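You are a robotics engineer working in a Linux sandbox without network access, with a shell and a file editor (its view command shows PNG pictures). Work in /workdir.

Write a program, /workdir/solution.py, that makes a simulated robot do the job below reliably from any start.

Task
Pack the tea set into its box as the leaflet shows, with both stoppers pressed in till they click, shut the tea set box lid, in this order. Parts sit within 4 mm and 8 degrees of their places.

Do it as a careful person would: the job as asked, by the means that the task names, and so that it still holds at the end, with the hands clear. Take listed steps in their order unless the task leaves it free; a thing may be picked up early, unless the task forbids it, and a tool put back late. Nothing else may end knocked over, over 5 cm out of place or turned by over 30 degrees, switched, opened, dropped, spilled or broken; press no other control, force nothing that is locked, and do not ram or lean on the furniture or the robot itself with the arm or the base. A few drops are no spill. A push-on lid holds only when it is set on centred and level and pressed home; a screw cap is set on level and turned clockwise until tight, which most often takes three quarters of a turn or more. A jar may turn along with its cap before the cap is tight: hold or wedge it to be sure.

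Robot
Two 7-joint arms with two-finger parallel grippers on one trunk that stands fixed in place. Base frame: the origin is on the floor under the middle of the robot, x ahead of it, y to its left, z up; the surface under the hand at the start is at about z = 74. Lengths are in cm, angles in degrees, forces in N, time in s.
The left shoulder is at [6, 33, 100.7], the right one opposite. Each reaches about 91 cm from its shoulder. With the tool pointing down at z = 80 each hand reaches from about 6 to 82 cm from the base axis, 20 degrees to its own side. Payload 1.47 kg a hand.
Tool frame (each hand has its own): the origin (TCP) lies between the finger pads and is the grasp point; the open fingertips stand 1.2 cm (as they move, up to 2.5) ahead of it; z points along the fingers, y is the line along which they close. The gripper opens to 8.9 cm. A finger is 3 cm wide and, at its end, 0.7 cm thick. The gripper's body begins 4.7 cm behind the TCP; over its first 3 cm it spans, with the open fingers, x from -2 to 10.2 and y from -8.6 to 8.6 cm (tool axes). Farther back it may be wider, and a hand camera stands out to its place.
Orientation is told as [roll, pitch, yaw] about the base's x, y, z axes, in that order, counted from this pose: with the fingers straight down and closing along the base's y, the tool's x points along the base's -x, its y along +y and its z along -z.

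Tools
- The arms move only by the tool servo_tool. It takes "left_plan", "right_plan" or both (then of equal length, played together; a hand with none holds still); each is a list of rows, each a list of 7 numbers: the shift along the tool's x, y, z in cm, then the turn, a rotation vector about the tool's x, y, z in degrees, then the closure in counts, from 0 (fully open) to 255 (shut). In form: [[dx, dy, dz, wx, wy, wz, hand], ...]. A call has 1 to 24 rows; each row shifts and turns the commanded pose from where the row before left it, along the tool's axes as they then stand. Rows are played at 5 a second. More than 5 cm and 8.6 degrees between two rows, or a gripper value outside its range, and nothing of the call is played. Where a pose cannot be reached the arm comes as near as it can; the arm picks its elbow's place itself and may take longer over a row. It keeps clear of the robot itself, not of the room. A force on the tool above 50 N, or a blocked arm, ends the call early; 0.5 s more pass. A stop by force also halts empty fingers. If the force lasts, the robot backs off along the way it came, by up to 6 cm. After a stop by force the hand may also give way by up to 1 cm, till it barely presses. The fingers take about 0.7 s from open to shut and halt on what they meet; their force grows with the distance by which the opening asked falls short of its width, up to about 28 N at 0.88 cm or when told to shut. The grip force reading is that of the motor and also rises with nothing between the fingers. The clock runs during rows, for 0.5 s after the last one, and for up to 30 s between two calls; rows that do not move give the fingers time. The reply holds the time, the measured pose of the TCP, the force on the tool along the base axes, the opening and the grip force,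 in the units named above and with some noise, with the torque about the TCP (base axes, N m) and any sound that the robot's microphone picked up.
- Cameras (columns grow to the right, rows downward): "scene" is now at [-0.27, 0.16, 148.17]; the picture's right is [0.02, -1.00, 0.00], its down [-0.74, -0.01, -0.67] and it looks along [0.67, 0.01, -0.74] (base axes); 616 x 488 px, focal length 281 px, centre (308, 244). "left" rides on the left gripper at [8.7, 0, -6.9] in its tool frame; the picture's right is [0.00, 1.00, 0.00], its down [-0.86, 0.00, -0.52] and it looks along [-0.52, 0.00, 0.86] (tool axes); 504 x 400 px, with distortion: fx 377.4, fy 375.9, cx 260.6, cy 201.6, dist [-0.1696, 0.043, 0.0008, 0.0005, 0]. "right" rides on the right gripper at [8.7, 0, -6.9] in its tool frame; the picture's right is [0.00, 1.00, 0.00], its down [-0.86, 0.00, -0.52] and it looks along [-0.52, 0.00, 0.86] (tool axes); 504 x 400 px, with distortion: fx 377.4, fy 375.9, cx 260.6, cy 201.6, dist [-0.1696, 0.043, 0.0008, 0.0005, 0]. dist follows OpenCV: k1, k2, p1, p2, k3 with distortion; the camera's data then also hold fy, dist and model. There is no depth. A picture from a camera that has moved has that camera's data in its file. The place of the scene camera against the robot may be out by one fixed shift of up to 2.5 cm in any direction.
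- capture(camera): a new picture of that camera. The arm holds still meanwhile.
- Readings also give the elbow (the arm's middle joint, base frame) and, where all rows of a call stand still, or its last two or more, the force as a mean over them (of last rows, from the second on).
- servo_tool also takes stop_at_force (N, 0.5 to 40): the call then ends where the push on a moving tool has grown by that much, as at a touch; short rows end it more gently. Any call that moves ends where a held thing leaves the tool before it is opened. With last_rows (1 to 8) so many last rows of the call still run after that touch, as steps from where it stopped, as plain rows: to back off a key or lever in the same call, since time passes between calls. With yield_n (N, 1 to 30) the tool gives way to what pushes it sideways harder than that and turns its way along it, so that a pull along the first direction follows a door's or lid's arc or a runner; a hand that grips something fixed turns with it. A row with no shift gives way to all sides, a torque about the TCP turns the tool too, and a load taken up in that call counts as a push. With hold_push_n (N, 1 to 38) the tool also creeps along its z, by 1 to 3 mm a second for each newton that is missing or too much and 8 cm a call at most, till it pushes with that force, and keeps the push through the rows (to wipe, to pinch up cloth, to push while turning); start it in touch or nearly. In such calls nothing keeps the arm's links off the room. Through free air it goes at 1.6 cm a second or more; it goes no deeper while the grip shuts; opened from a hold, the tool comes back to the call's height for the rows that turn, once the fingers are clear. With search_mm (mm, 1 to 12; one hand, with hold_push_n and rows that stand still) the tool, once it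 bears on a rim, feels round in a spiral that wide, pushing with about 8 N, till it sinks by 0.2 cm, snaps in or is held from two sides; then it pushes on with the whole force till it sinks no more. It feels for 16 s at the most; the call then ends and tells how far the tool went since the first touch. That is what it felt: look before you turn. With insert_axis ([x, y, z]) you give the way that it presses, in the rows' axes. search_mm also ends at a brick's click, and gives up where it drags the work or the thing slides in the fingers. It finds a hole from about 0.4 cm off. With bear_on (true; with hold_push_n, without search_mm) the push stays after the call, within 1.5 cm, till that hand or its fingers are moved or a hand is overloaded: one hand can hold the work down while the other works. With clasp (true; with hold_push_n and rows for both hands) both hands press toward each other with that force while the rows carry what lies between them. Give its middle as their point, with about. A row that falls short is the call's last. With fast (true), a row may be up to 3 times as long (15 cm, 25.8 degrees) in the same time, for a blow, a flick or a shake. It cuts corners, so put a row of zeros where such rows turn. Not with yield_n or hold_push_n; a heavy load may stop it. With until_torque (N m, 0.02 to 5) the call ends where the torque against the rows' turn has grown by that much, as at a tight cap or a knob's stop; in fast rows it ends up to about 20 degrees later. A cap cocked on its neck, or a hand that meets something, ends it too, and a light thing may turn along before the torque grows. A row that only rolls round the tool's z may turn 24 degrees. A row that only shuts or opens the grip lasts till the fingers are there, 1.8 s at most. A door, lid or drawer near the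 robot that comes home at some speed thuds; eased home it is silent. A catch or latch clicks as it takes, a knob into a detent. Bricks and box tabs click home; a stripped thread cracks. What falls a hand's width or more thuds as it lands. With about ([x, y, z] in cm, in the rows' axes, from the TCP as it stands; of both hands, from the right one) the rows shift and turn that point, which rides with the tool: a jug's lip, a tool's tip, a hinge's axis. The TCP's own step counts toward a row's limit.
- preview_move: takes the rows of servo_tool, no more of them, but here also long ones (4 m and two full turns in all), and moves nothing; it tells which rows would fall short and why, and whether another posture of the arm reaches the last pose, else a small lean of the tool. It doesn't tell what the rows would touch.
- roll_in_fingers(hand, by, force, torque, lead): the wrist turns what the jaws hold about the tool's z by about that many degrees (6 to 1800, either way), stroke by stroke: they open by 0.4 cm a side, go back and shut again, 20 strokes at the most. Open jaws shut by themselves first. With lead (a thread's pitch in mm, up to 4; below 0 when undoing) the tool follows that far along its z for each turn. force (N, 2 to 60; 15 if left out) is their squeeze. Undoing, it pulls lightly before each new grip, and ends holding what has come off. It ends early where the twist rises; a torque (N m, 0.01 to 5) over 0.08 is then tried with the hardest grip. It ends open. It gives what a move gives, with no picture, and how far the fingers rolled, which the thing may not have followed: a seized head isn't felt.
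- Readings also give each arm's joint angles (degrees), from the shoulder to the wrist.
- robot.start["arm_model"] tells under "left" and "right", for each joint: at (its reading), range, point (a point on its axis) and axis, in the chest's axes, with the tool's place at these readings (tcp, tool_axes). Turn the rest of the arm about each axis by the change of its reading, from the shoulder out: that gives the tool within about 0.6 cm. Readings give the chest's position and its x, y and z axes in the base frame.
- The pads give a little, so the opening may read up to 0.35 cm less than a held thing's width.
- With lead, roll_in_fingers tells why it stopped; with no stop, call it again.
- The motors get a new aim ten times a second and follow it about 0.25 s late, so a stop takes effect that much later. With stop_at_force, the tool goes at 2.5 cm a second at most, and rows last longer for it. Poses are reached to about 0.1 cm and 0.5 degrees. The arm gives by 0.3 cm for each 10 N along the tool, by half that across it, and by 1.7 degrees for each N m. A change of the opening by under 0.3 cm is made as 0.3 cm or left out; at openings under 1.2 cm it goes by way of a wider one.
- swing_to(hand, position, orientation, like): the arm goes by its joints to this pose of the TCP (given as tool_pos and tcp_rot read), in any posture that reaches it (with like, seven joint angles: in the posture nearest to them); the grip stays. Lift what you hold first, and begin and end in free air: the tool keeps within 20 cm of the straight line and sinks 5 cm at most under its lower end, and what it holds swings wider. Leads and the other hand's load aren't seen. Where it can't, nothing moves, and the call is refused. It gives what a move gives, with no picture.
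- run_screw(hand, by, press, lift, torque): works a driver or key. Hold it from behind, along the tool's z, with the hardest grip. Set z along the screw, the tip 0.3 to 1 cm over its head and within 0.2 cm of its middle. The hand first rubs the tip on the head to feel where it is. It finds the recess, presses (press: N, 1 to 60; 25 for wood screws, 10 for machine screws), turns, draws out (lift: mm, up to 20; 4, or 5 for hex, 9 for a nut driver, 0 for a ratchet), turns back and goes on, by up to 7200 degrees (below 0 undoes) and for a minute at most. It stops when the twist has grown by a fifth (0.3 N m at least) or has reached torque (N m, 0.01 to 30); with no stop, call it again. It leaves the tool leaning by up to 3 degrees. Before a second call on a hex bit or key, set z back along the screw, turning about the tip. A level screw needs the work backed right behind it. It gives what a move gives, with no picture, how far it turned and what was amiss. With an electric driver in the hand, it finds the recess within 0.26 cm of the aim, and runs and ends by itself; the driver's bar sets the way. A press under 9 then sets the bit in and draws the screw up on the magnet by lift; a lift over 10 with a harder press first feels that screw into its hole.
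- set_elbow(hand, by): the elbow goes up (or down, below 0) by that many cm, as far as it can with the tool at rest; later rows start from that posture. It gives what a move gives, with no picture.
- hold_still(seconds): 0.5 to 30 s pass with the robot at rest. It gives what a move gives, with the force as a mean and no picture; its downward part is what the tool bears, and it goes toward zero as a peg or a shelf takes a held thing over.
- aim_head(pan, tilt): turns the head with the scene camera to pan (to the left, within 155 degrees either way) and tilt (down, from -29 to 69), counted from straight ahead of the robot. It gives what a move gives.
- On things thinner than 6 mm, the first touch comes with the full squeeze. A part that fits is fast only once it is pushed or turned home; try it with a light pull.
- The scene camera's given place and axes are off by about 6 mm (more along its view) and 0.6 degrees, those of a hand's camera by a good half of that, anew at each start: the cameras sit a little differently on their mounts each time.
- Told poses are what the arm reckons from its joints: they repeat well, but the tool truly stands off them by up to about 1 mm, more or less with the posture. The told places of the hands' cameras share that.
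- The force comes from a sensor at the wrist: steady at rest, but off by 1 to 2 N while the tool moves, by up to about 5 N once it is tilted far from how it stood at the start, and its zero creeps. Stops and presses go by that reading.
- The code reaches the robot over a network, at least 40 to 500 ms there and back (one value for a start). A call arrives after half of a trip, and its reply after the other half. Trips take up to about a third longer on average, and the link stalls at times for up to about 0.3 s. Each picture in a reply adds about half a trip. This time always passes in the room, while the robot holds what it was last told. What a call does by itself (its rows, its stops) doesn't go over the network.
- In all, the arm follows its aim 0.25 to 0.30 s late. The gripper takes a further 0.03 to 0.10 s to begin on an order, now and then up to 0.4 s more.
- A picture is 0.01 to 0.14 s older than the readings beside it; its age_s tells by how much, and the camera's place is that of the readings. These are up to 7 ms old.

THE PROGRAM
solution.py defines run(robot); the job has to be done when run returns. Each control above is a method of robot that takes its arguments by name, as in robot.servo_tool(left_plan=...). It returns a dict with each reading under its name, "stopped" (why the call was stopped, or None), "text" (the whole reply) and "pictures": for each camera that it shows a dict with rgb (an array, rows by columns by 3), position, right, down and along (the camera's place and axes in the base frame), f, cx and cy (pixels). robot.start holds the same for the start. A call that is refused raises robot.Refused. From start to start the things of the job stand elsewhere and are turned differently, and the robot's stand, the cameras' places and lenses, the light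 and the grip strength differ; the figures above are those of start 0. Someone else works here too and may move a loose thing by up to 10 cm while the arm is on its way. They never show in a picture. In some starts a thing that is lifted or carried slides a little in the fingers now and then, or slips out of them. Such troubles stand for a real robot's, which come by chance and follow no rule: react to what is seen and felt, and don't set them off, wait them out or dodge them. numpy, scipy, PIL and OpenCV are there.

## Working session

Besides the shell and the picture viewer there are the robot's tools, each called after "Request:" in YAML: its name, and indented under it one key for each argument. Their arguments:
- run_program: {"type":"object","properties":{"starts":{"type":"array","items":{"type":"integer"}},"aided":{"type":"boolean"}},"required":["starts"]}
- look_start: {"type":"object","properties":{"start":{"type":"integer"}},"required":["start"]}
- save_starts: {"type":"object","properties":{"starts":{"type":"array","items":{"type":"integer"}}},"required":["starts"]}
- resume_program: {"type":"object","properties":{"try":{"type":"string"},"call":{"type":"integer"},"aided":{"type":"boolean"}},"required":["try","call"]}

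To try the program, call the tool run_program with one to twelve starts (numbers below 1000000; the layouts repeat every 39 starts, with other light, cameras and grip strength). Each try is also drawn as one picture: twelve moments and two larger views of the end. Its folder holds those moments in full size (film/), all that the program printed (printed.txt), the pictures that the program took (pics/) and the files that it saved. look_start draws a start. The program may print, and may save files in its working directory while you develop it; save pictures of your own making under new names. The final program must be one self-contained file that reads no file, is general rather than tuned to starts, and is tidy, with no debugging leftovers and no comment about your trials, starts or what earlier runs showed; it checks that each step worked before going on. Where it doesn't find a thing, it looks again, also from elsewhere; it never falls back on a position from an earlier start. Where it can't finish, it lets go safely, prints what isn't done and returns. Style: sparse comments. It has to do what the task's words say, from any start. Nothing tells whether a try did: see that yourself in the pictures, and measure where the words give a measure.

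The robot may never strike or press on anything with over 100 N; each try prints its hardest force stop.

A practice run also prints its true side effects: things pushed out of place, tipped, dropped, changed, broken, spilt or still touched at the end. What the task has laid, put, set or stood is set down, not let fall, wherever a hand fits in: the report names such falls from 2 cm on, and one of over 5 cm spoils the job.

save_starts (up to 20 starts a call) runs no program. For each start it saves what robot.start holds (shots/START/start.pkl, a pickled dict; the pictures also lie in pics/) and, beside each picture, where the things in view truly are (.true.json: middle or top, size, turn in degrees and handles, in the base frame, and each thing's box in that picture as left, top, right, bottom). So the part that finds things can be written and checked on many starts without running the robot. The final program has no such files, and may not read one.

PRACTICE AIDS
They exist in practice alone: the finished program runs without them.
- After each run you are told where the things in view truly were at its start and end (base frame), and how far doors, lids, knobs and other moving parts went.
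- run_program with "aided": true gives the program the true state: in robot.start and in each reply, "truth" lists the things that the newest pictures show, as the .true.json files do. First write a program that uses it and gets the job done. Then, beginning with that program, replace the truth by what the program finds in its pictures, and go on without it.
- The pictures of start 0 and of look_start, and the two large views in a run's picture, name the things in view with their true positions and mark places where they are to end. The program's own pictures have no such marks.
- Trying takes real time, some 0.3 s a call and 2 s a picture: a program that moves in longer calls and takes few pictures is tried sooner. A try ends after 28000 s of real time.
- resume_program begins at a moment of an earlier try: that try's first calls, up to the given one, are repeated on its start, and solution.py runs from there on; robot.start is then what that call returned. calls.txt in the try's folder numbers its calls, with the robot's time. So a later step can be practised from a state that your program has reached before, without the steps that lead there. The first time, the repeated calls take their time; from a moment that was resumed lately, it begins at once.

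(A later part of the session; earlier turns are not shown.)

View /workdir/dev/v.png

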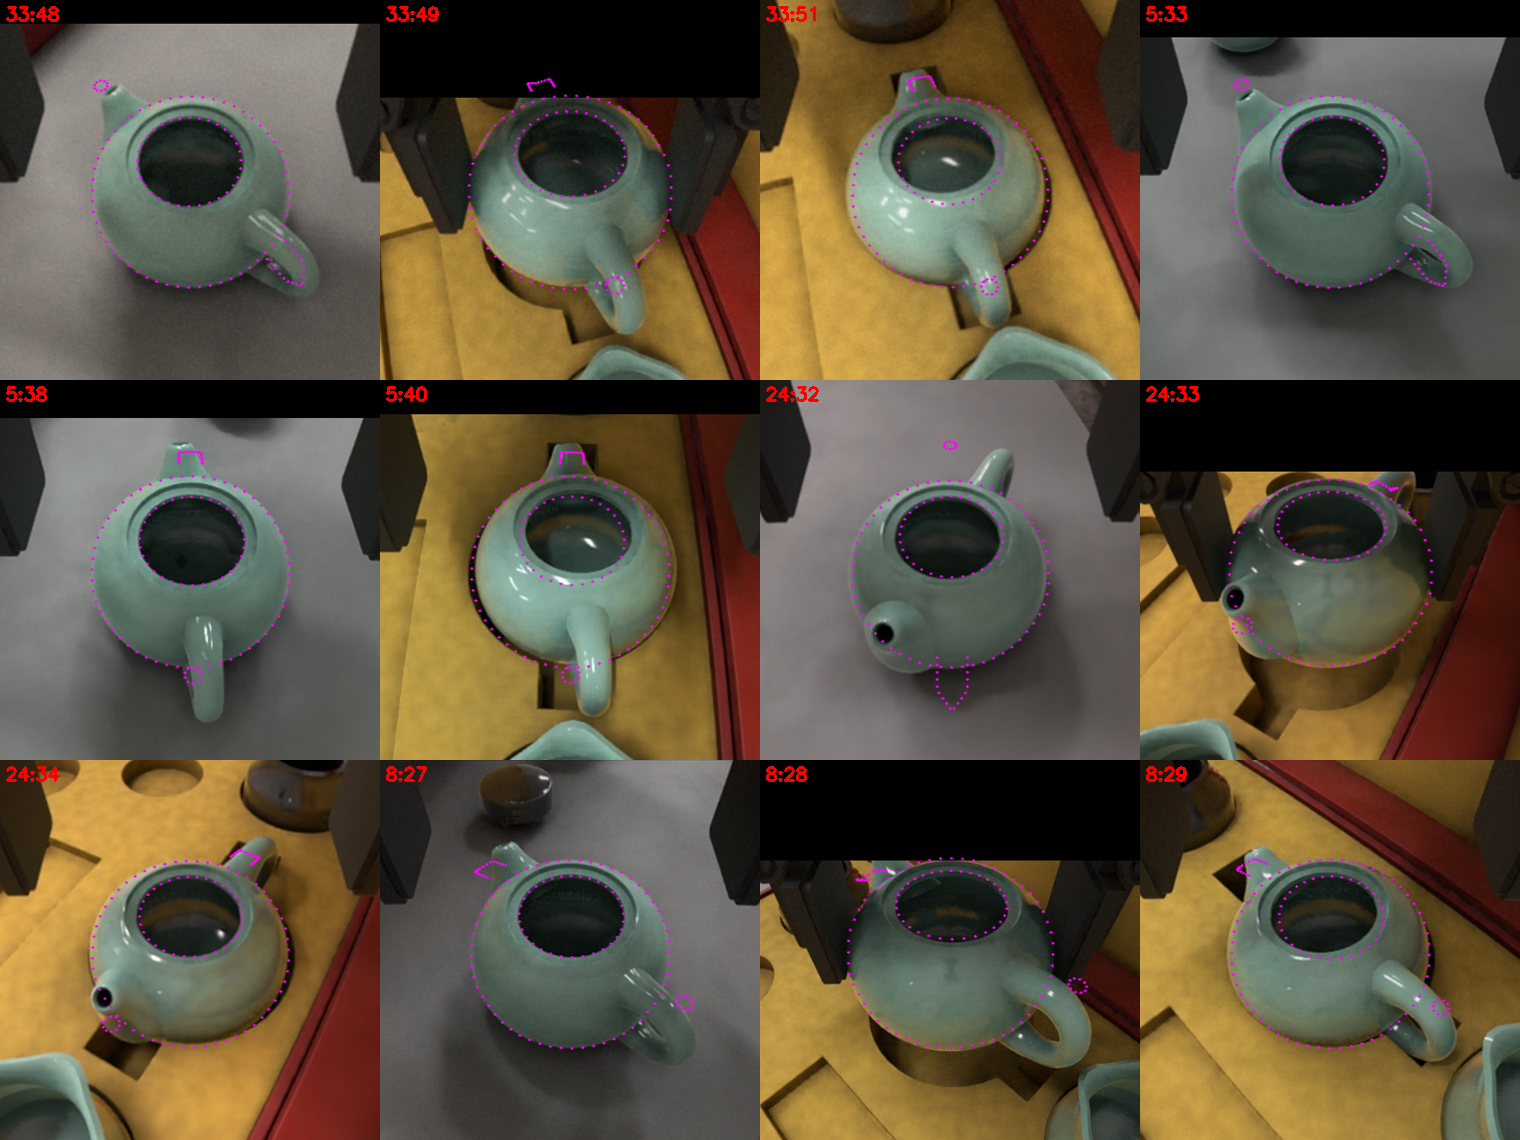

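```bash
cd /workdir/dev; cat > potset.py <<'E'
from pics import *
import sys
K={k.name:k for k in KINDS}
out=[]
for d in sorted(glob.glob('/workdir/runs/0*/pics.pkl')):
    r=d.split('/')[-2]
    if int(r[:3])<16: continue
    try: P=pics(r)
    except Exception as e: continue
    for i,p in enumerate(P):
        if p['side']=='scene' or 'truth' not in p or 'eye' not in p: continue
        last=[q for q in P if q['side']==p['side']][-1]; p['eye']=last['eye'];p['balance']=last['balance']
        for t in p['truth']:
            k={'celadon pot':POT,'celadon pitcher':PITCHER,'celadon pot lid':POT_LID,'clay tea pet':PET}.get(t['name'])
            if k is None: continue
            T=frame(np.array(t['centre'])-[0,0,k.height/2],t['yaw'])
            if k is POT: T=T@frame((0.75,0,0))
            if k is PITCHER: T=T@frame((0.15,0,0))
            if abs(T[2,3]-74)<0.3: T[2,3]=74
            v=mkview(p); v.solids=box_solids(p['box'],p['angle'])
            if v.depth(T[:3,3])>45 or v.shows(apply(T,circle(k.radius,k.height*.7))).mean()<0.6: continue
            Q,a=fit_part(v,k,T,(0.5,0.5,0.1,0,0,0),(0.6,0.3,0.15))
            if a>0.55: out.append(dict(run=r,i=i,kind=k.name,pose=Q,off=(inverse(T)@Q)[:3,3],tilt=t.get('tilt',0),p={**p,'pic':{**p['pic'],'rgb':cv2.imencode('.png',p['pic']['rgb'])[1]}}))
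pickle.dump(out,open('/tmp/turnset.pkl','wb')); import collections; print(collections.Counter((o['kind'],o['pose'][2,3]<74.3) for o in out))
E
./py potset.py; cat > pot2.py <<'E'
from pics import *
S=[o for o in pickle.load(open('/tmp/turnset.pkl','rb')) if o['kind']=='pot' and o['tilt']<2]
L=[]
for o in S:
    p=o['p'];p['pic']['rgb']=cv2.imdecode(p['pic']['rgb'],1);v=mkview(p);e=apply(inverse(o['pose']),v.position)
    L.append((abs(e[1])/norm(e)*min(1,25/norm(e))**0.5,o,v))
L.sort(key=lambda l:-l[0]); ims=[]
xs,zs=np.arange(-7,6,0.02),np.arange(6,-0.5,-0.02)
for s,o,v in L[:8]:
    g=grid(zs,[0],xs)[:,::-1]
    im=v.sample(v.project(apply(o['pose'],g)),o['p']['pic']['rgb'][...,::-1].copy(),0).reshape(len(zs),len(xs),3).copy()
    for x in range(-7,6): cv2.line(im,(int((x+7)*50),0),(int((x+7)*50),400),(0,0,255) if x==0 else (255,255,0),1)
    for z in range(0,6): cv2.line(im,(0,int((6-z)*50)),(700,int((6-z)*50)),(255,255,0),1)
    cv2.putText(im,'%s %d %.2f'%(o['run'],o['i'],s),(5,20),0,0.6,(0,0,255),2); ims.append(im)
sheet(ims,2)
E
./py pot2.py
```

```text
Counter({('pot lid', np.True_): 161, ('tea pet', np.True_): 128, ('pot', np.True_): 98, ('pitcher', np.True_): 96, ('pot', np.False_): 44, ('pitcher', np.False_): 36, ('tea pet', np.False_): 29, ('pot lid', np.False_): 23})
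```

View /workdir/dev/v.png

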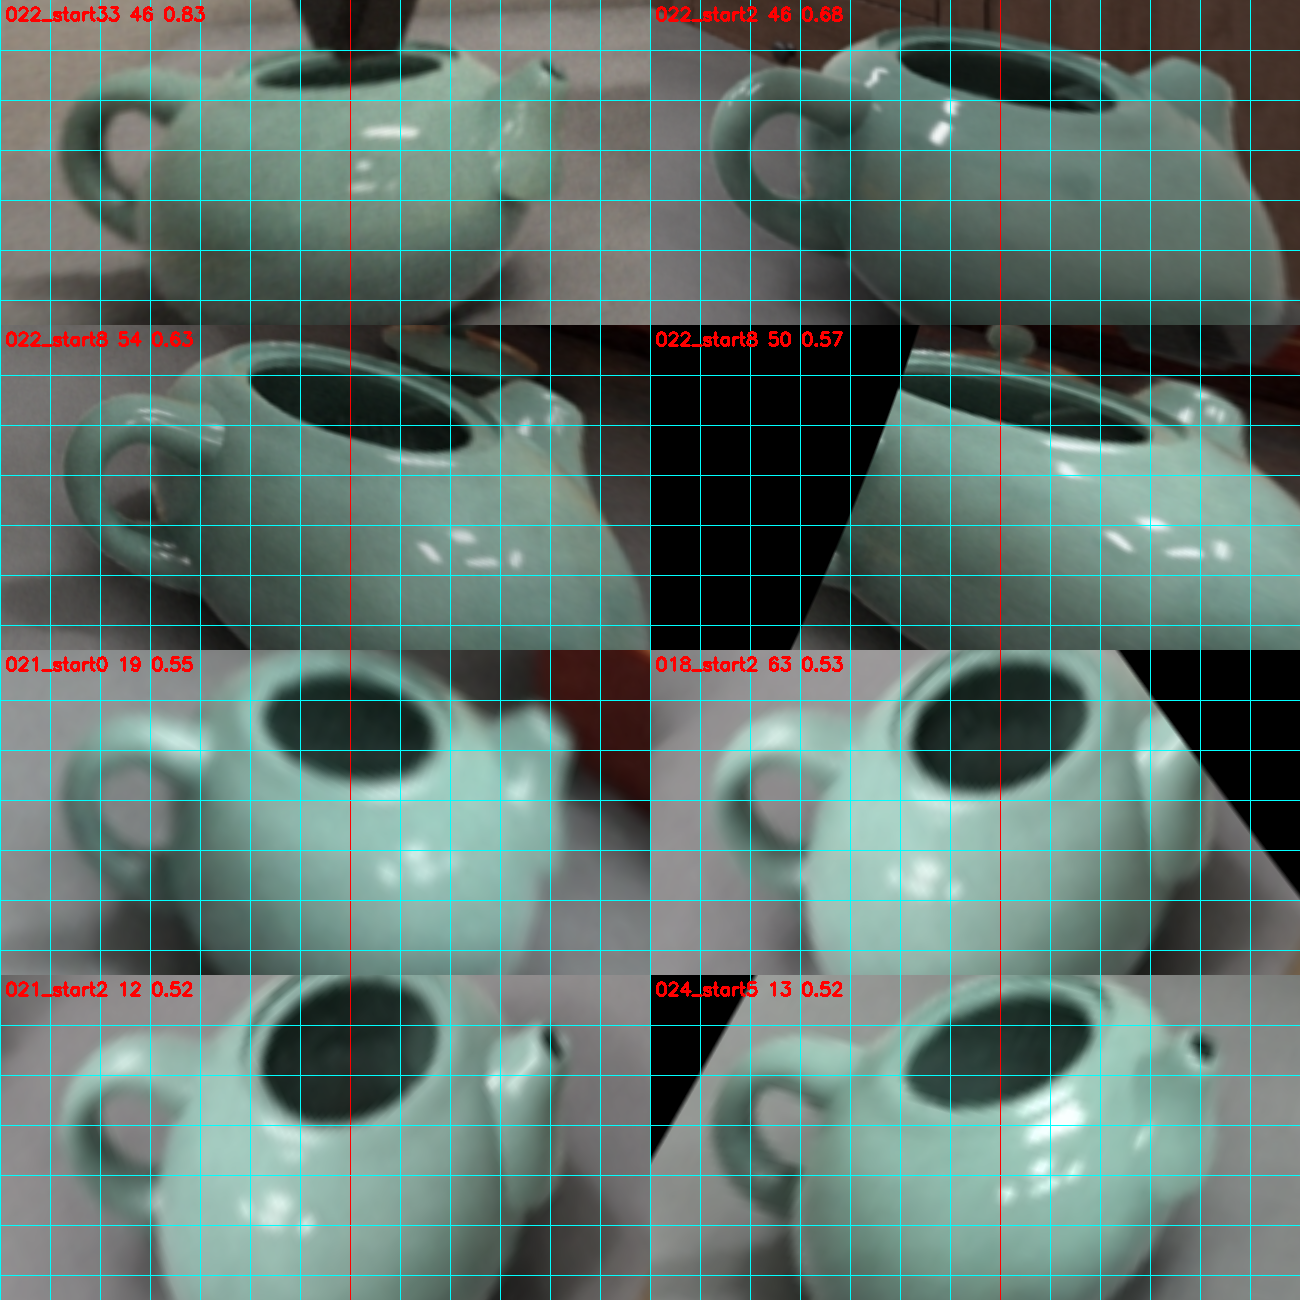

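```bash
cd /workdir/dev; cat > ed1.py <<'E'
from ed import *
cut(A,'def pot_marks():','def pitcher_marks','''def pot_tubes():
    """Middle line and radius of the handle and of the spout."""
    a = np.linspace(60, 275, 24)
    handle = np.c_[-4.1 + 1.23 * cos(a), 0 * a, 2.88 + 1.32 * sin(a), 0 * a + 0.42]
    return [handle, np.linspace((3.45, 0, 3.75, 0.78), (3.95, 0, 4.45, 0.36), 5)]


''')
sub(A,"[(1.7, 4.54)], pot_marks(), 360,\n           SIDEWAYS, [(-4.6, 0.9, 1.2, 4.0), (4.0, 1.0, 2.0, 4.6)])",
"[(1.7, 4.54)],\n           outline(circle(0.21, 4.55, 10, (4.04, 0))), 360, SIDEWAYS, [(-4.75, 1.0, 1.2, 4.6), (3.4, 1.0, 2.0, 4.8)],\n           tubes=pot_tubes())")
sub(A,"    cloud: np.ndarray = None\n","    cloud: np.ndarray = None\n    tubes: list = ()\n")
cut(C,'def fit_part(','def coloured(','''def marks_of(view, kind, pose):
    """Edge samples that show how the part is turned, without those behind its body."""
    if not kind.tubes:
        return kind.marks
    eye, edges = apply(inverse(pose), view.position), [kind.marks]
    for tube, side in itertools.product(kind.tubes, (1, -1)):
        out = np.cross(np.gradient(tube[:, :3], axis=0), eye - tube[:, :3])
        edges.append(outline(tube[:, :3] + side * tube[:, 3:] * out / norm(out)[:, None], closed=False))
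    edges = np.concatenate(edges)
    rays = edges[:, None, 0] + np.linspace(0, 8, 17)[:, None] * (eye - edges[:, None, 0]) / norm(eye)
    return edges[(norm(rays[..., :2]) > np.interp(rays[..., 2], kind.z, kind.r, 0, 0)).all(1)]


def fit_part(view, kind, pose, spread, spans, marks=False, axes=None):
    def edges_at(T):
        return np.r_[silhouette(view, kind, T), kind.inner, marks_of(view, kind, T) if marks else NO_EDGES]
    return fit(view, edges_at, pose, spread, spans, axes=axes)


def crispness(view, pixels, normals, reach, full=0.1):
    """From 0 to 1, how much more the picture changes across each edge sample than along it."""
    across, along = (contrast(view, pixels, d, reach) for d in (normals, normals[..., ::-1] * [-1, 1]))
    return np.clip((across - along) / full, 0, 1)


def turn_of(view, kind, pose):
    """The pose turned so that the part's marks lie on edges, and how clear a match that is."""
    turns, reach = np.arange(0, kind.period, 2.0), max(1.2, 0.08 * float(view.scale(pose[:3, 3])))

    def match(turned):
        marks = marks_of(view, kind, turned)
        pixels, normals = on_screen(view, marks, turned)
        shown = view.shows(apply(turned, marks[:, 0]))
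        if kind is POT_LID:
            around = np.sort(view.sample(pixels + 1.5 * reach * normals)[:, 2])
            return np.nan_to_num(around[1] - view.sample(pixels.mean(0))[2]) * shown.all()
        return (crispness(view, pixels, normals, reach, 0.2) - 0.15) @ shown / 30

    score = ndimage.gaussian_filter1d([match(pose @ frame(turn=a)) for a in turns], 1, mode='wrap')
    best = score.argmax()
    rival = score[np.abs(wrap(turns - turns[best], kind.period)) > 20].max()
    return pose @ frame(turn=turns[best]), float(score[best] - rival)


''')
cut(C,"        across, along = (contrast(view, pixels, d, max(1.5","    def around(",'''        return crispness(view, pixels, normals, max(1.5, 0.08 * scale)).mean()

''')
E
./py ed1.py; cat load.py; cat > tturn.py <<'E'
from pics import *
import sys,collections,time
K={k.name:k for k in KINDS}
S=pickle.load(open('/tmp/turnset.pkl','rb')); R=collections.defaultdict(list); t0=time.time()
for n,o in enumerate(S):
    if o['kind'] not in sys.argv[1].split(',') or o['tilt']>2: continue
    k=K[o['kind']];p=o['p'];p['pic']['rgb']=cv2.imdecode(p['pic']['rgb'],1);v=mkview(p);v.solids=box_solids(p['box'],p['angle'])
    Q,c=turn_of(v,k,o['pose']@frame(turn=37)); e=wrap(yaw_of(Q)-yaw_of(o['pose']),k.period)
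    Q2,a=fit_part(v,k,Q,(0.1,0.1,0.05,0,0,4),(0.25,0.12),marks=True)
    R[o['kind'],'near' if v.scale(Q[:3,3])>18 else 'far'].append((n,e,wrap(yaw_of(Q2)-yaw_of(o['pose']),k.period),c,v.scale(Q[:3,3]),Q[2,3]>74.3))
np.set_printoptions(precision=2,suppress=True,linewidth=200)
for key,L in sorted(R.items()):
    L=np.array(L,float);g=abs(L[:,1])<6
    print(key,len(L),'good',g.sum(),'err %.1f %.1f  fit %.1f %.1f'%(L[g,1].mean(),L[g,1].std(),L[g,2].mean(),L[g,2].std()),'clarity',np.percentile(L[g,3],[5,25,50,90]))
    print('   bad',[(int(l[0]),int(l[1]),round(float(l[3]),2),int(l[5])) for l in L[~g]][:24])
print(time.time()-t0)
E
./py tturn.py "pot,pitcher,pot lid,tea pet"
```

```text
import glob
SRC=''.join(open(f).read() for f in sorted(glob.glob('/workdir/src/*.py')))
open('/tmp/sol_all.py','w').write(SRC)
import sys;sys.path.insert(0,'/tmp')
from sol_all import *
np.set_printoptions(precision=2,suppress=True,linewidth=170)
('pitcher', 'far') 76 good 38 err 0.2 2.1  fit 0.1 1.2 clarity [0.01 0.11 0.23 0.32]
   bad [(1, -157, 0.14, 0), (16, -159, 0.01, 0), (23, -25, 0.01, 0), (30, -143, 0.01, 0), (39, -105, 0.1, 0), (51, 159, 0.11, 0), (55, -25, 0.03, 0), (61, -23, 0.13, 0), (62, 10, 0.16, 0), (88, 14, 0.14, 0), (100, -123, 0.05, 0), (123, -151, 0.06, 0), (157, 35, 0.01, 0), (161, -101, 0.06, 0), (163, -135, 0.01, 0), (216, -133, 0.09, 0), (221, 145, 0.01, 0), (228, -117, 0.14, 0), (229, -165, 0.04, 0), (256, 24, 0.13, 0), (258, -7, 0.15, 0), (260, -161, 0.03, 0), (267, -90, 0.04, 0), (279, -13, 0.02, 0)]
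('pitcher', 'near') 56 good 45 err 0.2 1.9  fit -0.1 1.5 clarity [0.15 0.18 0.23 0.44]
   bad [(298, -137, 0.08, 0), (299, 59, 0.12, 0), (323, 89, 0.05, 0), (343, 157, 0.11, 0), (344, 93, 0.02, 0), (438, -7, 0.13, 1), (440, 6, 0.31, 1), (446, -175, 0.06, 1), (447, -175, 0.07, 1), (513, 135, 0.03, 0), (514, 159, 0.02, 1)]
('pot', 'far') 86 good 84 err -0.1 1.0  fit -0.0 0.9 clarity [0.18 0.55 0.73 1.09]
   bad [(456, 179, 0.0, 1), (478, 28, 0.06, 1)]
('pot', 'near') 40 good 37 err -0.0 1.1  fit 0.1 1.0 clarity [0.04 0.28 0.57 0.76]
   bad [(351, -19, 0.02, 0), (404, 28, 0.01, 1), (482, -129, 0.02, 1)]
('pot lid', 'far') 142 good 123 err 0.3 1.8  fit 0.3 1.6 clarity [0.17 0.4  0.58 1.01]
   bad [(73, -99, 0.0, 0), (90, -11, 0.04, 0), (91, -99, 0.02, 0), (136, 6, 0.19, 0), (158, -7, 0.08, 0), (166, -7, 0.22, 0), (234, 67, 0.01, 0), (240, 163, 0.02, 0), (245, 133, 0.05, 0), (253, 167, 0.01, 0), (352, 137, 0.13, 0), (366, -123, 0.01, 0), (367, -123, 0.02, 0), (416, 9, 0.71, 1), (417, -73, 0.03, 1), (419, -75, 0.01, 1), (430, 139, 0.01, 0), (457, 9, 0.41, 1), (491, -7, 0.55, 1)]
('pot lid', 'near') 32 good 22 err -0.2 2.2  fit -0.2 2.2 clarity [0.57 1.11 1.51 1.81]
   bad [(237, 37, 0.0, 0), (238, 37, 0.0, 0), (239, 37, 0.0, 0), (330, -97, 0.0, 0), (406, -137, 0.02, 1), (442, 6, 0.46, 0), (448, -7, 0.82, 1), (449, -11, 0.68, 1), (481, -9, 0.99, 1), (483, -15, 0.48, 1)]
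('tea pet', 'far') 102 good 97 err -0.2 1.7  fit -0.4 1.2 clarity [0.26 0.36 0.42 0.51]
   bad [(13, 6, 0.04, 0), (105, -35, 0.01, 0), (154, -18, 0.09, 0), (193, -11, 0.26, 0), (380, -18, 0.08, 0)]
('tea pet', 'near') 55 good 55 err -1.0 1.1  fit -0.6 1.0 clarity [0.24 0.63 0.75 0.82]
   bad []
57.965458393096924
```

```bash
cd /workdir/dev; cat > cturn.py <<'E'
from crop import *
S=pickle.load(open('/tmp/turnset.pkl','rb')); ims=[]
for n in map(int,sys.argv[2:]):
    o=S[n];p=o['p'];p['pic']['rgb']=cv2.imdecode(p['pic']['rgb'],1);ims.append(crop(p,K[o['kind']],o['pose'],half=float(sys.argv[1]),size=300,t='%d %s'%(n,p['who'][-3][:9])))
sheet(ims,5)
E
./py cturn.py 4.6 298 299 323 343 344 438 446 513 514 440 1 16 23 39 51 61 62 88 228 256
```

```text
Traceback (most recent call last):
  File "/workdir/dev/cturn.py", line 4, in <module>
    o=S[n];p=o['p'];p['pic']['rgb']=cv2.imdecode(p['pic']['rgb'],1);ims.append(crop(p,K[o['kind']],o['pose'],half=float(sys.argv[1]),size=300,t='%d %s'%(n,p['who'][-3][:9])))
                                                                                                                                                           ~~~~~~~~^^^^
IndexError: list index out of range
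```

View /workdir/dev/v.png

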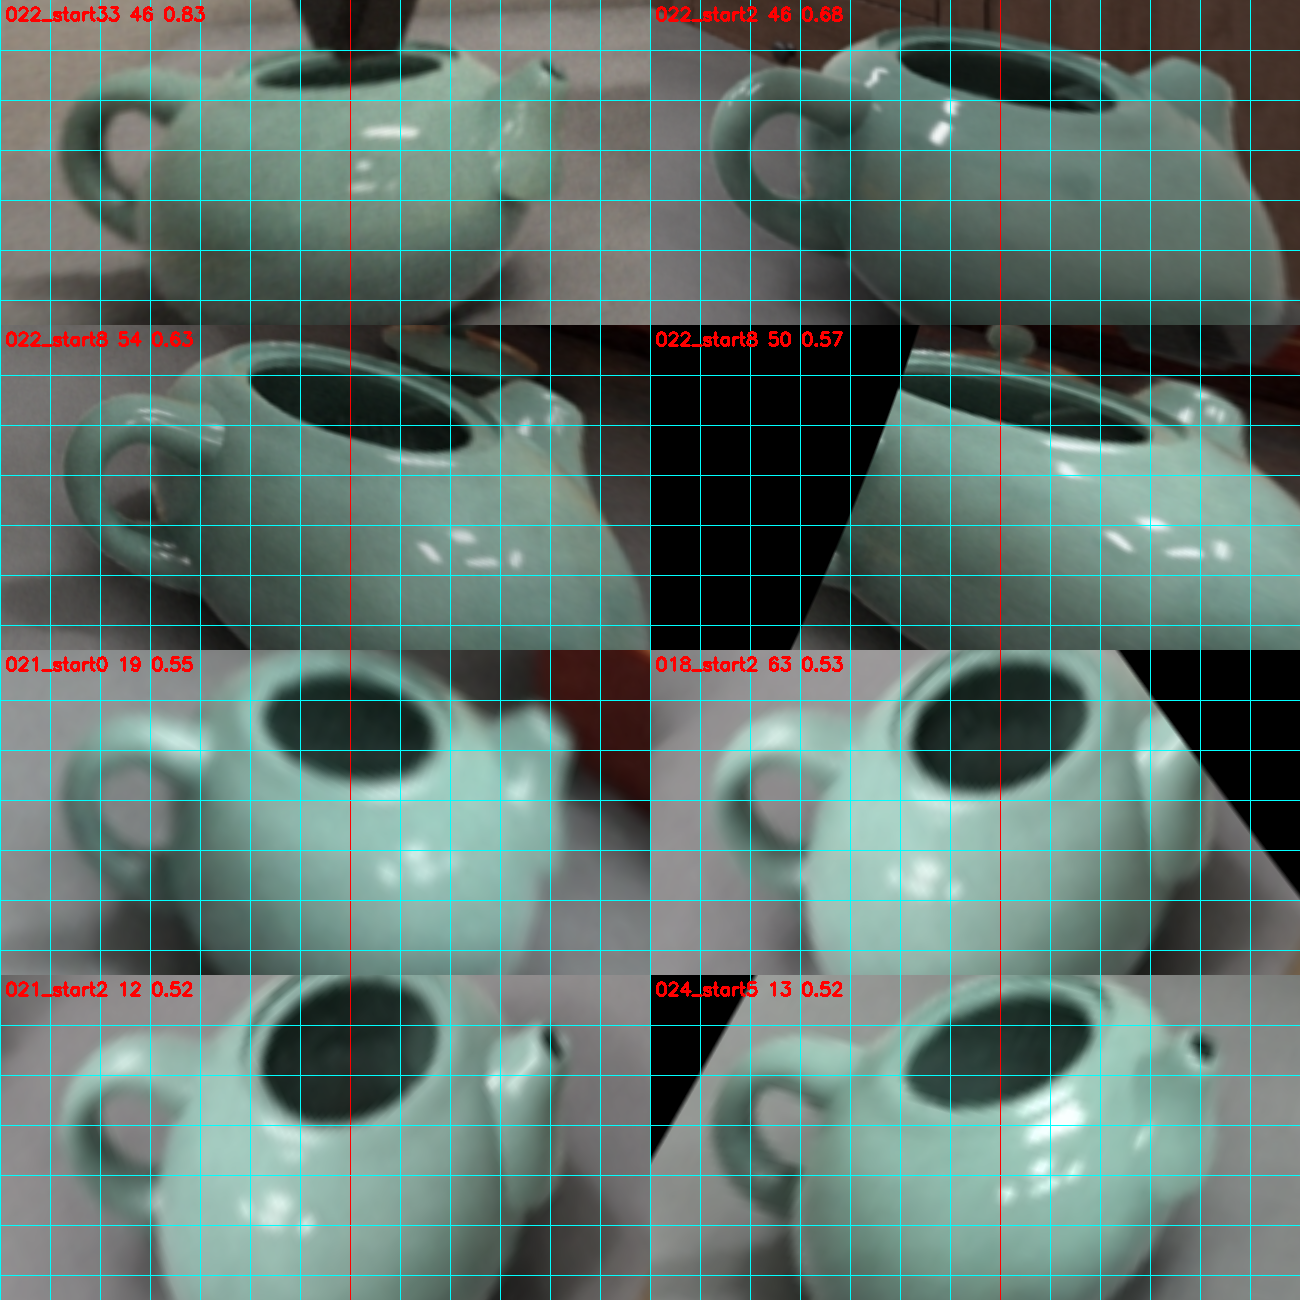

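```bash
cd /workdir/dev; sed -i "s/p\['who'\]\[-3\]\[:9\]/p['who'][-3:][0][:9]/" cturn.py; ./py cturn.py 4.6 298 299 323 343 344 438 446 513 514 440 1 16 23 39 51 61 62 88 228 256 && echo ok
```

```text
ok
```

View /workdir/dev/v.png

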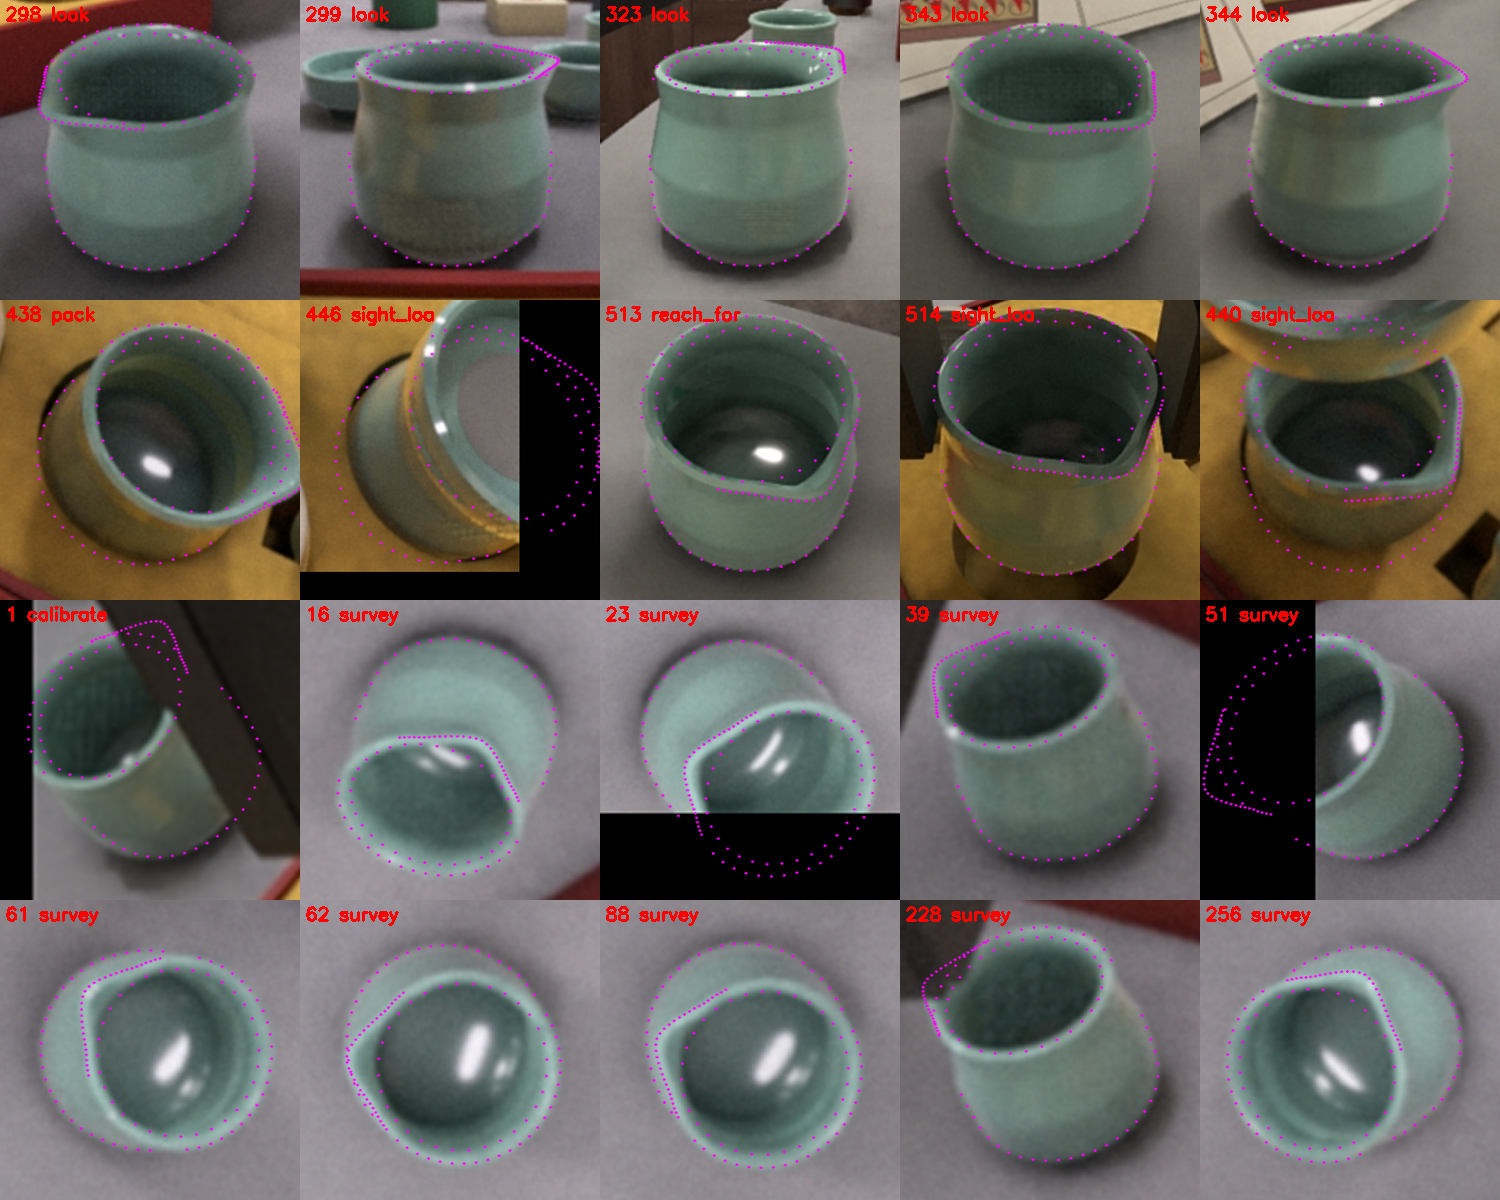

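```bash
cd /workdir/dev; cat > ed1.py <<'E'
from ed import *
cut(A,'def pitcher_marks','def pet_marks','''def pitcher_marks():
    a = np.arange(-180, 180, 4)
    lip = 0.62 * np.clip(1.04 - np.hypot(a, 5) / 31.5, 0, 1) ** 1.5
    return np.concatenate([outline(np.c_[-(r + lip) * cos(a), -(r + lip) * sin(a), 0 * a + z])
                           for r, z in ((2.59, 5.15), (2.25, 5.1))])


''')
E
./py ed1.py; ./py tturn.py pitcher; cat > pit2.py <<'E'
from pics import *
S=[o for o in pickle.load(open('/tmp/turnset.pkl','rb')) if o['kind']=='pitcher' and o['tilt']<2]
xs=np.arange(-4,4,0.0125); acc=[]
for o in S:
    p=o['p'];p['pic']['rgb']=cv2.imdecode(p['pic']['rgb'],1);v=mkview(p);e=apply(inverse(o['pose']),v.position)
    if e[2]/norm(e)>0.75 and o['pose'][2,3]<74.3:
        g=grid(xs,xs,[5.15])[:,[1,0,2]]; im=v.sample(v.project(apply(o['pose'],g)))[:,2].reshape(len(xs),-1); acc.append(im-np.nanmean(im))
m=np.nanmedian(acc,0); print(len(acc)); im=cv2.cvtColor(np.clip(128+200*m,0,255).astype(np.uint8),8)
for q in PITCHER.marks[:,0]: cv2.circle(im,(int((q[0]+4)*80),int((q[1]+4)*80)),1,(0,0,255),-1)
sheet([im],1)
E
./py pit2.py
```

```text
('pitcher', 'far') 76 good 59 err 0.4 1.8  fit 0.4 1.5 clarity [0.01 0.19 0.32 0.47]
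   bad [(39, -21, 0.0, 0), (51, -99, 0.0, 0), (62, 6, 0.24, 0), (88, 9, 0.27, 0), (216, 143, 0.01, 0), (228, 39, 0.0, 0), (229, -43, 0.02, 0), (260, 28, 0.01, 0), (295, 9, 0.04, 0), (318, -113, 0.02, 0), (319, -23, 0.03, 0), (365, -9, 0.03, 0), (475, -37, 0.04, 1), (496, 13, 0.05, 0), (546, 45, 0.01, 0), (572, -75, 0.0, 1), (601, 129, 0.11, 1)]
('pitcher', 'near') 56 good 43 err 0.5 2.5  fit 0.4 2.3 clarity [0.1  0.15 0.3  0.42]
   bad [(271, -7, 0.2, 1), (291, -9, 0.23, 1), (344, 113, 0.05, 0), (393, -7, 0.25, 1), (394, -7, 0.31, 1), (432, 6, 0.16, 1), (433, -7, 0.27, 1), (440, 9, 0.06, 1), (446, 79, 0.11, 1), (447, 79, 0.08, 1), (560, -9, 0.12, 1), (561, -9, 0.14, 1), (597, 6, 0.28, 1)]
18.553260803222656
83
```

View /workdir/dev/v.png

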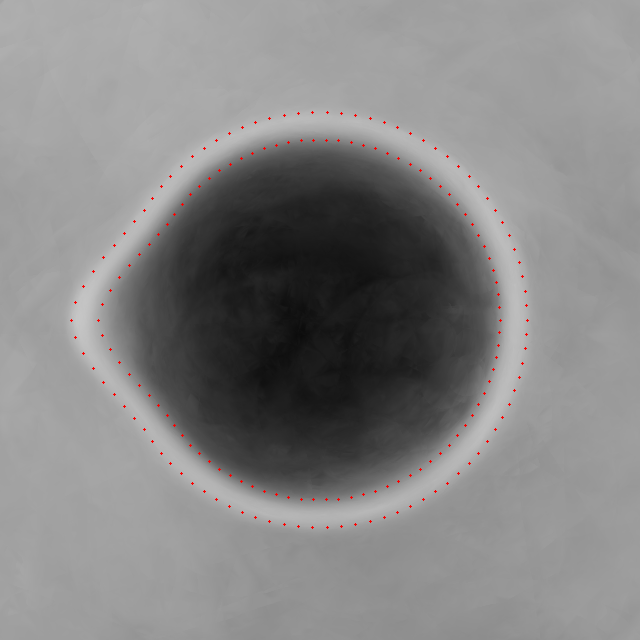

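```bash
cd /workdir; f(){ sed 's/J \[.*M \[[^]]*\]//' | grep -v "swing\|align 1" | cut -c1-260 | sed 's/stopped in row/STOP/; s/(.* hand): the force.*//'; }; awk '/^29[5-9] /{f=1} /^33[0-9] /{f=0} f' runs/024_start5/trace.txt | f; echo; echo STOPPER 5; awk '/^222 /{f=1} /^236 /{f=0} f' runs/024_start5/trace.txt | f;  echo; echo STOPPER 8; awk '/^146 /{f=1} /^157 /{f=0} f' runs/024_start8/trace.txt | f
```

```text
296 435 r reach_for>travel>go>grip 1 [ 76.04 -17.1   81.11] [  0.1 -11.9  58.4] F [0.7 0.5 0.1] o 8.88 0.0  
297 PIC 56 right stage>reach_for>look>look
    judge [('scoop', 0.82, 1.0, [0.01, 0.04])]
  ## reach_for ('scoop', array([ 76.28, -16.67,  74.  ]), 104, 'right', array([  76.06,  -17.04,   77.03, -121.43,  -12.  ]), array([  54.69,  -33.3 ,   77.03, -136.57,  -12.  ]), np.float64(0.0), ('true', array([ 0.06, -0.03, -0.05]), 'yaw', -1, 'tilt', 0, 'b
298 437 r stage>take>align>line 3 [ 76.01 -17.01  80.1 ] [  0.1 -11.9  58.4] F [0.8 0.4 0.1] o 8.88 0.0  
300 439 r stage>take>align>line 2 [ 76.1  -17.    80.04] [ -0.1 -12.   58.8] F [0.8 0.5 0.1] o 8.88 0.1  
302 442 r <genexpr>>stage>take>line 8 [ 76.05 -17.12  77.03] [ -0.1 -12.   58.8] F [0.7 0.4 0.3] o 8.88 0.0  
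303 443 r <genexpr>>stage>take>grip 1 [ 76.29 -16.99  78.07] [  0.  -12.5  58.6] F [-0.6  0.6 11.8] o 2.35 8.9  
304 446 r <genexpr>>stage>take>grip 1 [ 76.36 -17.02  78.2 ] [  0.1 -12.5  58.6] F [0.8 0.4 0.2] o 8.85 0.1  
305 447 r stage>take>give_way>line 4 [ 76.32 -17.15  80.94] [  0.1 -12.4  58.6] F [0.7 0.7 0. ] o 8.85 0.1  
!! the fingers missed the scoop; trying again
307 PIC 57 right find>survey>look>look
  ## note missing  | extra 
308 452 r reach_for>travel>go>grip 1 [ 74.82 -19.91  98.6 ] [  0.   30.9 146.8] F [-0.1  0.6  0.7] o 4.23 0.0  
311 PIC 58 right pack>reach_for>look>look
    judge [('scoop', 0.7, 0.95, [0.3, -0.01])]
  ## reach_for ('scoop', array([ 76.43, -16.79,  74.  ]), 80, 'right', array([ 76.35, -17.25,  77.43,  80.36,  36.  ]), array([62.43,  8.36, 80.19, 88.43, 36.  ]), np.float64(0.0), ('true', array([-0.17,  0.31, -0.05]), 'yaw', 0, 'tilt', 0, 'box', array([-0.06
312 458 r pack>take>align>line 2 [ 76.38 -17.27  80.37] [  0.2  36.1 -99.7] F [1.6 0.7 0. ] o 4.23 0.0  
314 460 r pack>take>align>line 2 [ 76.37 -17.25  80.45] [ -0.4  35.9 -99.5] F [1.4 0.6 0.3] o 4.23 0.0  
316 463 r fill>pack>take>line 8 [ 76.34 -17.29  77.42] [  0.2  36.1 -99.7] F [1.3 0.8 0.1] o 4.23 0.1  
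317 464 r fill>pack>take>grip 1 [ 76.34 -17.3   77.41] [  0.2  36.1 -99.7] F [1.2 0.6 0.1] o 3.0 24.1  
318 465 r fill>pack>take>line 6 [ 76.34 -17.27  81.37] [  0.2  36.1 -99.7] F [1.3 0.6 0. ] o 3.0 24.0  
323 PIC 59 right put>sight_load>look>look
    sight_load scoop agree 1.00 d [-0.01 -0.03 -0.19] rot [ 0.07 -0.2  -0.5 ]
    refit_box box agree 1.00 d [ 0.05  0.01 -0.  ] rot [ 0.    0.   -0.04]
324 475 r pack>put>align>line 4 [62.41  8.3  81.39] [  0.   35.9 -91.2] F [ 1.4  0.5 -0.1] o 3.0 23.6  
325 476 r fill>pack>put>line 5 [62.42  8.34 80.53] [  0.   35.7 -91.2] F [1.5 1.5 2.3] o 3.0 23.9  
326 478 r pack>put>release>grip 1 [62.43  8.23 80.41] [  0.   35.7 -91.2] F [ 1.2  0.5 -0.3] o 4.2 0.1  
327 479 r pack>put>release>line 5 [62.44  8.27 84.45] [  0.   35.7 -91.2] F [1.1 0.5 0. ] o 4.2 0.0  
328 PIC 60 right fill>pack>look>look
    refit_box box agree 0.99 d [ 0.01 -0.02  0.01] rot [0.   0.   0.02]
    sits_well scoop agree 1.00 d [-0.01 -0.01  0.11] rot [-0.14 -2.11  0.  ]
  ## sits_well ('scoop', True, array([-0.01, -0.01,  0.11, -0.14, -2.11,  0.  ]), ('true', array([ 0.08, -0.03,  0.38]), 'yaw', 1, 'tilt', 3, 'box', array([-0.05,  0.06])))

STOPPER 5
222 335 l fill>pack>take>grip 1 [46.76 21.65 77.77] [  -0.1   12.1 -165. ] F [0.5 0.4 0.7] o 3.95 22.2  
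223 336 l fill>pack>take>line 5 [46.73 21.64 81.7 ] [  -0.1   12.1 -165. ] F [0.6 0.3 0. ] o 3.95 23.0  
226 PIC 45 left put>sight_load>look>look
    sight_load black stopper agree 0.81 d [-0.18  0.04 -0.09] rot [-0.56  0.33  0.  ]
    refit_box box agree 0.94 d [-0.12 -0.01  0.04] rot [ 0.    0.   -0.09]
227 340 l pack>put>align>line 4 [69.78 22.89 84.31] [ -0.1  12.5 178.3] F [0.3 0.2 0.3] o 3.95 22.4  
229 342 l pack>put>align>line 2 [69.78 22.86 84.21] [ -0.1  12.5 178.2] F [ 0.6 -0.4  0.2] o 3.95 22.8  
231 345 l fill>pack>put>line 7 [69.85 22.87 82.9 ] [ -0.1  12.5 178.7] F [ 0.8 -0.2  0.4] o 3.95 22.1  
232 347 l fill>pack>put>line 8 [70.04 22.82 82.86] [  0.   12.9 178.8] F [-2.4  1.2 10.1] o 3.95 22.7  
233 349 l pack>put>release>grip 1 [70.   22.82 82.9 ] [  0.   12.8 178.8] F [0.4 0.3 0.4] o 5.21 0.0  
234 350 l pack>put>release>line 5 [69.78 22.82 86.  ] [  0.   12.4 178.8] F [0.6 0.1 0. ] o 5.21 0.0  
235 PIC 46 left fill>pack>look>look
    refit_box box agree 0.91 d [ 0.01 -0.01 -0.01] rot [ 0.    0.   -0.01]
    sits_well black stopper agree 0.96 d [ 0.02  0.06 -0.13] rot [-0.07 -0.91 -0.  ]
  ## sits_well ('black stopper', True, array([ 0.04,  0.03, -0.13, -0.07, -0.91,  0.  ]), None)
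!! doubt black stopper False

STOPPER 8
147 PIC 31 right put>sight_load>look>look
    sight_load white stopper agree 0.89 d [ 0.    0.03 -0.01] rot [-0.13  0.62 -0.  ]
    refit_box box agree 0.99 d [-0.14 -0.21 -0.04] rot [0.   0.   0.41]
148 235 r pack>put>align>line 4 [73.73  6.16 84.33] [  -0.1   24.8 -143.3] F [-0.3 -0.5  1.3] o 3.92 27.5  
150 237 r pack>put>align>line 2 [73.8   6.24 84.23] [   0.3   25.1 -143.2] F [-0.5 -0.3  1.4] o 3.92 27.8  
152 240 r fill>pack>put>line 7 [73.76  6.21 82.99] [   0.2   25.2 -143.2] F [-0.3 -0.1  2.8] o 3.92 27.5  
153 242 r fill>pack>put>line 8 [73.84  6.24 82.93] [   0.    25.5 -143.3] F [-1.8 -0.8 10.5] o 3.92 27.5  
154 244 r pack>put>release>grip 1 [73.8   6.21 82.97] [  -0.1   25.5 -143.3] F [-0.4 -0.4  1.6] o 5.18 0.1  
155 245 r pack>put>release>line 5 [73.72  6.19 86.06] [   0.    24.8 -143.3] F [-0.3 -0.3  1.3] o 5.18 0.1  
156 PIC 32 right fill>pack>look>look
    refit_box box agree 0.88 d [ 0.   -0.   -0.02] rot [0.   0.   0.04]
    sits_well white stopper agree 0.88 d [0.02 0.   0.1 ] rot [ 0.98  0.25 -0.  ]
  ## sits_well ('white stopper', True, array([-0.02, -0.01,  0.1 ,  0.98,  0.25, -0.  ]), ('true', array([-21.39,  19.09,  -4.97]), 'yaw', 0, 'tilt', 0, 'box', array([-0.02,  0.25])))
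!! doubt white stopper False
```

```bash
cd /workdir; f(){ sed 's/J \[.*M \[[^]]*\]//' | grep -v "swing\|align 1" | cut -c1-200 | sed 's/stopped in row/STOP/; s/(.* hand): the force.*//'; }; for s in 2 12 33; do echo == $s; grep -B8 "sits_well .* stopper agree" runs/024_start$s/trace.txt | grep "put>line\|release" | f; done; grep -n "^232\|^233\|^234" runs/024_start5/trace.txt
```

```text
== 2
146 273 r fill>pack>put>line 7 [ 52.62 -15.2   82.62] [   0.1    1.1 -150.9] F [0.3 0.1 0.8] o 3.96 23.2  
147 275 r fill>pack>put>line 8 [ 52.69 -15.17  82.46] [   0.1    1.2 -151. ] F [-4.6 -2.2 14.1] o 3.96 22.6  heard: snap 
148 277 r pack>put>release>grip 1 [ 52.74 -15.18  82.44] [   0.1    1.1 -150.9] F [0.3 0.1 0.2] o 5.27 0.0  
149 279 r pack>put>release>line 5 [ 52.61 -15.16  85.69] [   0.1    1.2 -150.9] F [0.4 0.1 0.2] o 5.27 0.0  
167 307 l fill>pack>put>line 7 [52.87 12.1  82.62] [  0.3   0.5 149.2] F [ 0.  -0.4  2.7] o 3.96 28.4  
168 310 l fill>pack>put>line 9 [53.01 12.06 82.48] [  0.1   0.6 149.3] F [-5.1  2.6 16.3] o 4.0 27.7  heard: snap 
169 312 l pack>put>release>grip 1 [52.96 12.09 82.48] [  0.    0.7 149.3] F [-0.5  0.1  0.2] o 5.24 0.0  
170 314 l pack>put>release>line 5 [52.76 12.1  85.56] [  0.    0.7 149.3] F [-0.2  0.1  0.3] o 5.24 0.0  
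== 12
198 409 r fill>pack>put>line 7 [ 60.53 -19.69  82.61] [   0.3    1.8 -150.4] F [-0.8  0.2  2.4] o 4.0 22.9  
199 411 r fill>pack>put>line 8 [ 60.64 -19.66  82.51] [   0.3    2.  -150.4] F [-5.1 -1.5 14. ] o 4.0 23.2  heard: snap 
200 414 r pack>put>release>grip 1 [ 60.63 -19.66  82.51] [   0.4    2.1 -150.4] F [-0.5  0.3  0. ] o 5.28 0.1  
201 416 r pack>put>release>line 5 [ 60.54 -19.65  85.56] [   0.     1.7 -150.4] F [-0.4  0.3  0.1] o 5.28 0.1  
218 446 l fill>pack>put>line 7 [60.94  7.81 82.66] [  0.5   0.3 149.5] F [-0.6  0.1  0.2] o 4.0 23.5  
219 448 l fill>pack>put>line 8 [61.02  7.74 82.49] [  0.7   0.5 149.4] F [-4.5  1.7 11.5] o 4.0 23.5  heard: snap 
220 450 l pack>put>release>grip 1 [61.04  7.73 82.48] [  0.8   0.5 149.4] F [-0.3 -0.1 -0.1] o 5.28 0.1  
221 452 l pack>put>release>line 5 [60.91  7.71 85.8 ] [ -0.4   0.4 149.7] F [-0.2 -0.4  0. ] o 5.28 0.0  
== 33
245 436 r fill>pack>put>line 7 [ 68.31 -16.41  82.63] [   0.     0.  -155.6] F [-1.5 -0.6  1.4] o 4.03 18.8  
246 438 r fill>pack>put>line 8 [ 68.32 -16.37  82.46] [  -0.1    0.1 -155.7] F [-7.  -2.3 12.2] o 4.03 18.9  heard: snap 
247 440 r pack>put>release>grip 1 [ 68.3  -16.38  82.45] [  -0.1    0.1 -155.7] F [-0.7 -0.1 -0.6] o 5.24 0.2  
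248 441 r pack>put>release>line 5 [ 68.3  -16.4   85.62] [  -0.1    0.1 -155.7] F [-0.6 -0.4 -0.7] o 5.24 0.1  
304 526 l fill>pack>put>line 7 [70.69 11.19 82.67] [   0.2    1.1 -110.8] F [ 0.8 -0.1  0.5] o 4.0 17.7  
305 529 l fill>pack>put>line 8 [70.83 11.15 82.59] [   0.5    1.1 -110.8] F [-2.2  1.1 10.3] o 4.0 17.5  
306 531 l pack>put>release>grip 1 [70.81 11.15 82.65] [   0.5    1.1 -110.8] F [0.4 0.1 0. ] o 5.27 0.1  
307 532 l pack>put>release>line 5 [70.71 11.18 85.77] [  -0.6    1.3 -110.8] F [0.3 0.  0.1] o 5.27 0.0  
317:232 347 l fill>pack>put>line 8 [70.04 22.82 82.86] [  0.   12.9 178.8] F [-2.4  1.2 10.1] o 3.95 22.7 J [10 35  0 96 -3 36 10] M [-0.01  0.17  0.  ] 
318:233 349 l pack>put>release>grip 1 [70.   22.82 82.9 ] [  0.   12.8 178.8] F [0.4 0.3 0.4] o 5.21 0.0 J [10 35  0 96 -3 36 10] M [-0.05  0.08 -0.01] 
319:234 350 l pack>put>release>line 5 [69.78 22.82 86.  ] [  0.   12.4 178.8] F [0.6 0.1 0. ] o 5.21 0.0 J [10 32  0 95 -2 41 10] M [-0.03  0.1   0.  ] 
```

```bash
cd /workdir; cat > solution.py <<'E'
import numpy as np
from scipy.spatial.transform import Rotation
DOWN=np.diag([-1.,1,-1])
np.set_printoptions(precision=2,suppress=True)
def run(robot):
    r=robot.start; G=255*(1-3.05/8.88)
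    def R(): return Rotation.from_euler('xyz',r['left_tcp_rot'],degrees=True).as_matrix()@DOWN
    def show(t): print(t,round(r['clock'],1),np.array(r['left_tool_pos']),np.array(r['left_tcp_rot']),'F',np.array(r['left_wrist_force']),r['left_opening'],(r['stopped'] or '')[:60],[l for l in r['text'].splitlines() if ':' not in l[:22] or l.startswith('heard') or l.startswith('note')])
    def mv(d,n,z=1,**k):
        nonlocal r
        s=R().T@np.array(d,float)/n
        r=robot.servo_tool(left_plan=[[*s,0,0,0,G]]*n+[[0,0,0,0,0,0,G]]*z,**k); show(str(k))
    show('start')
    for i in range(7): mv([0,0,-0.2],1,1)
    G=255*(1-5.2/8.88); mv([0,0,0],1,0); mv([0,0,0],1,3); mv([0,0,4],4)
E
```

```text
(no output)
```

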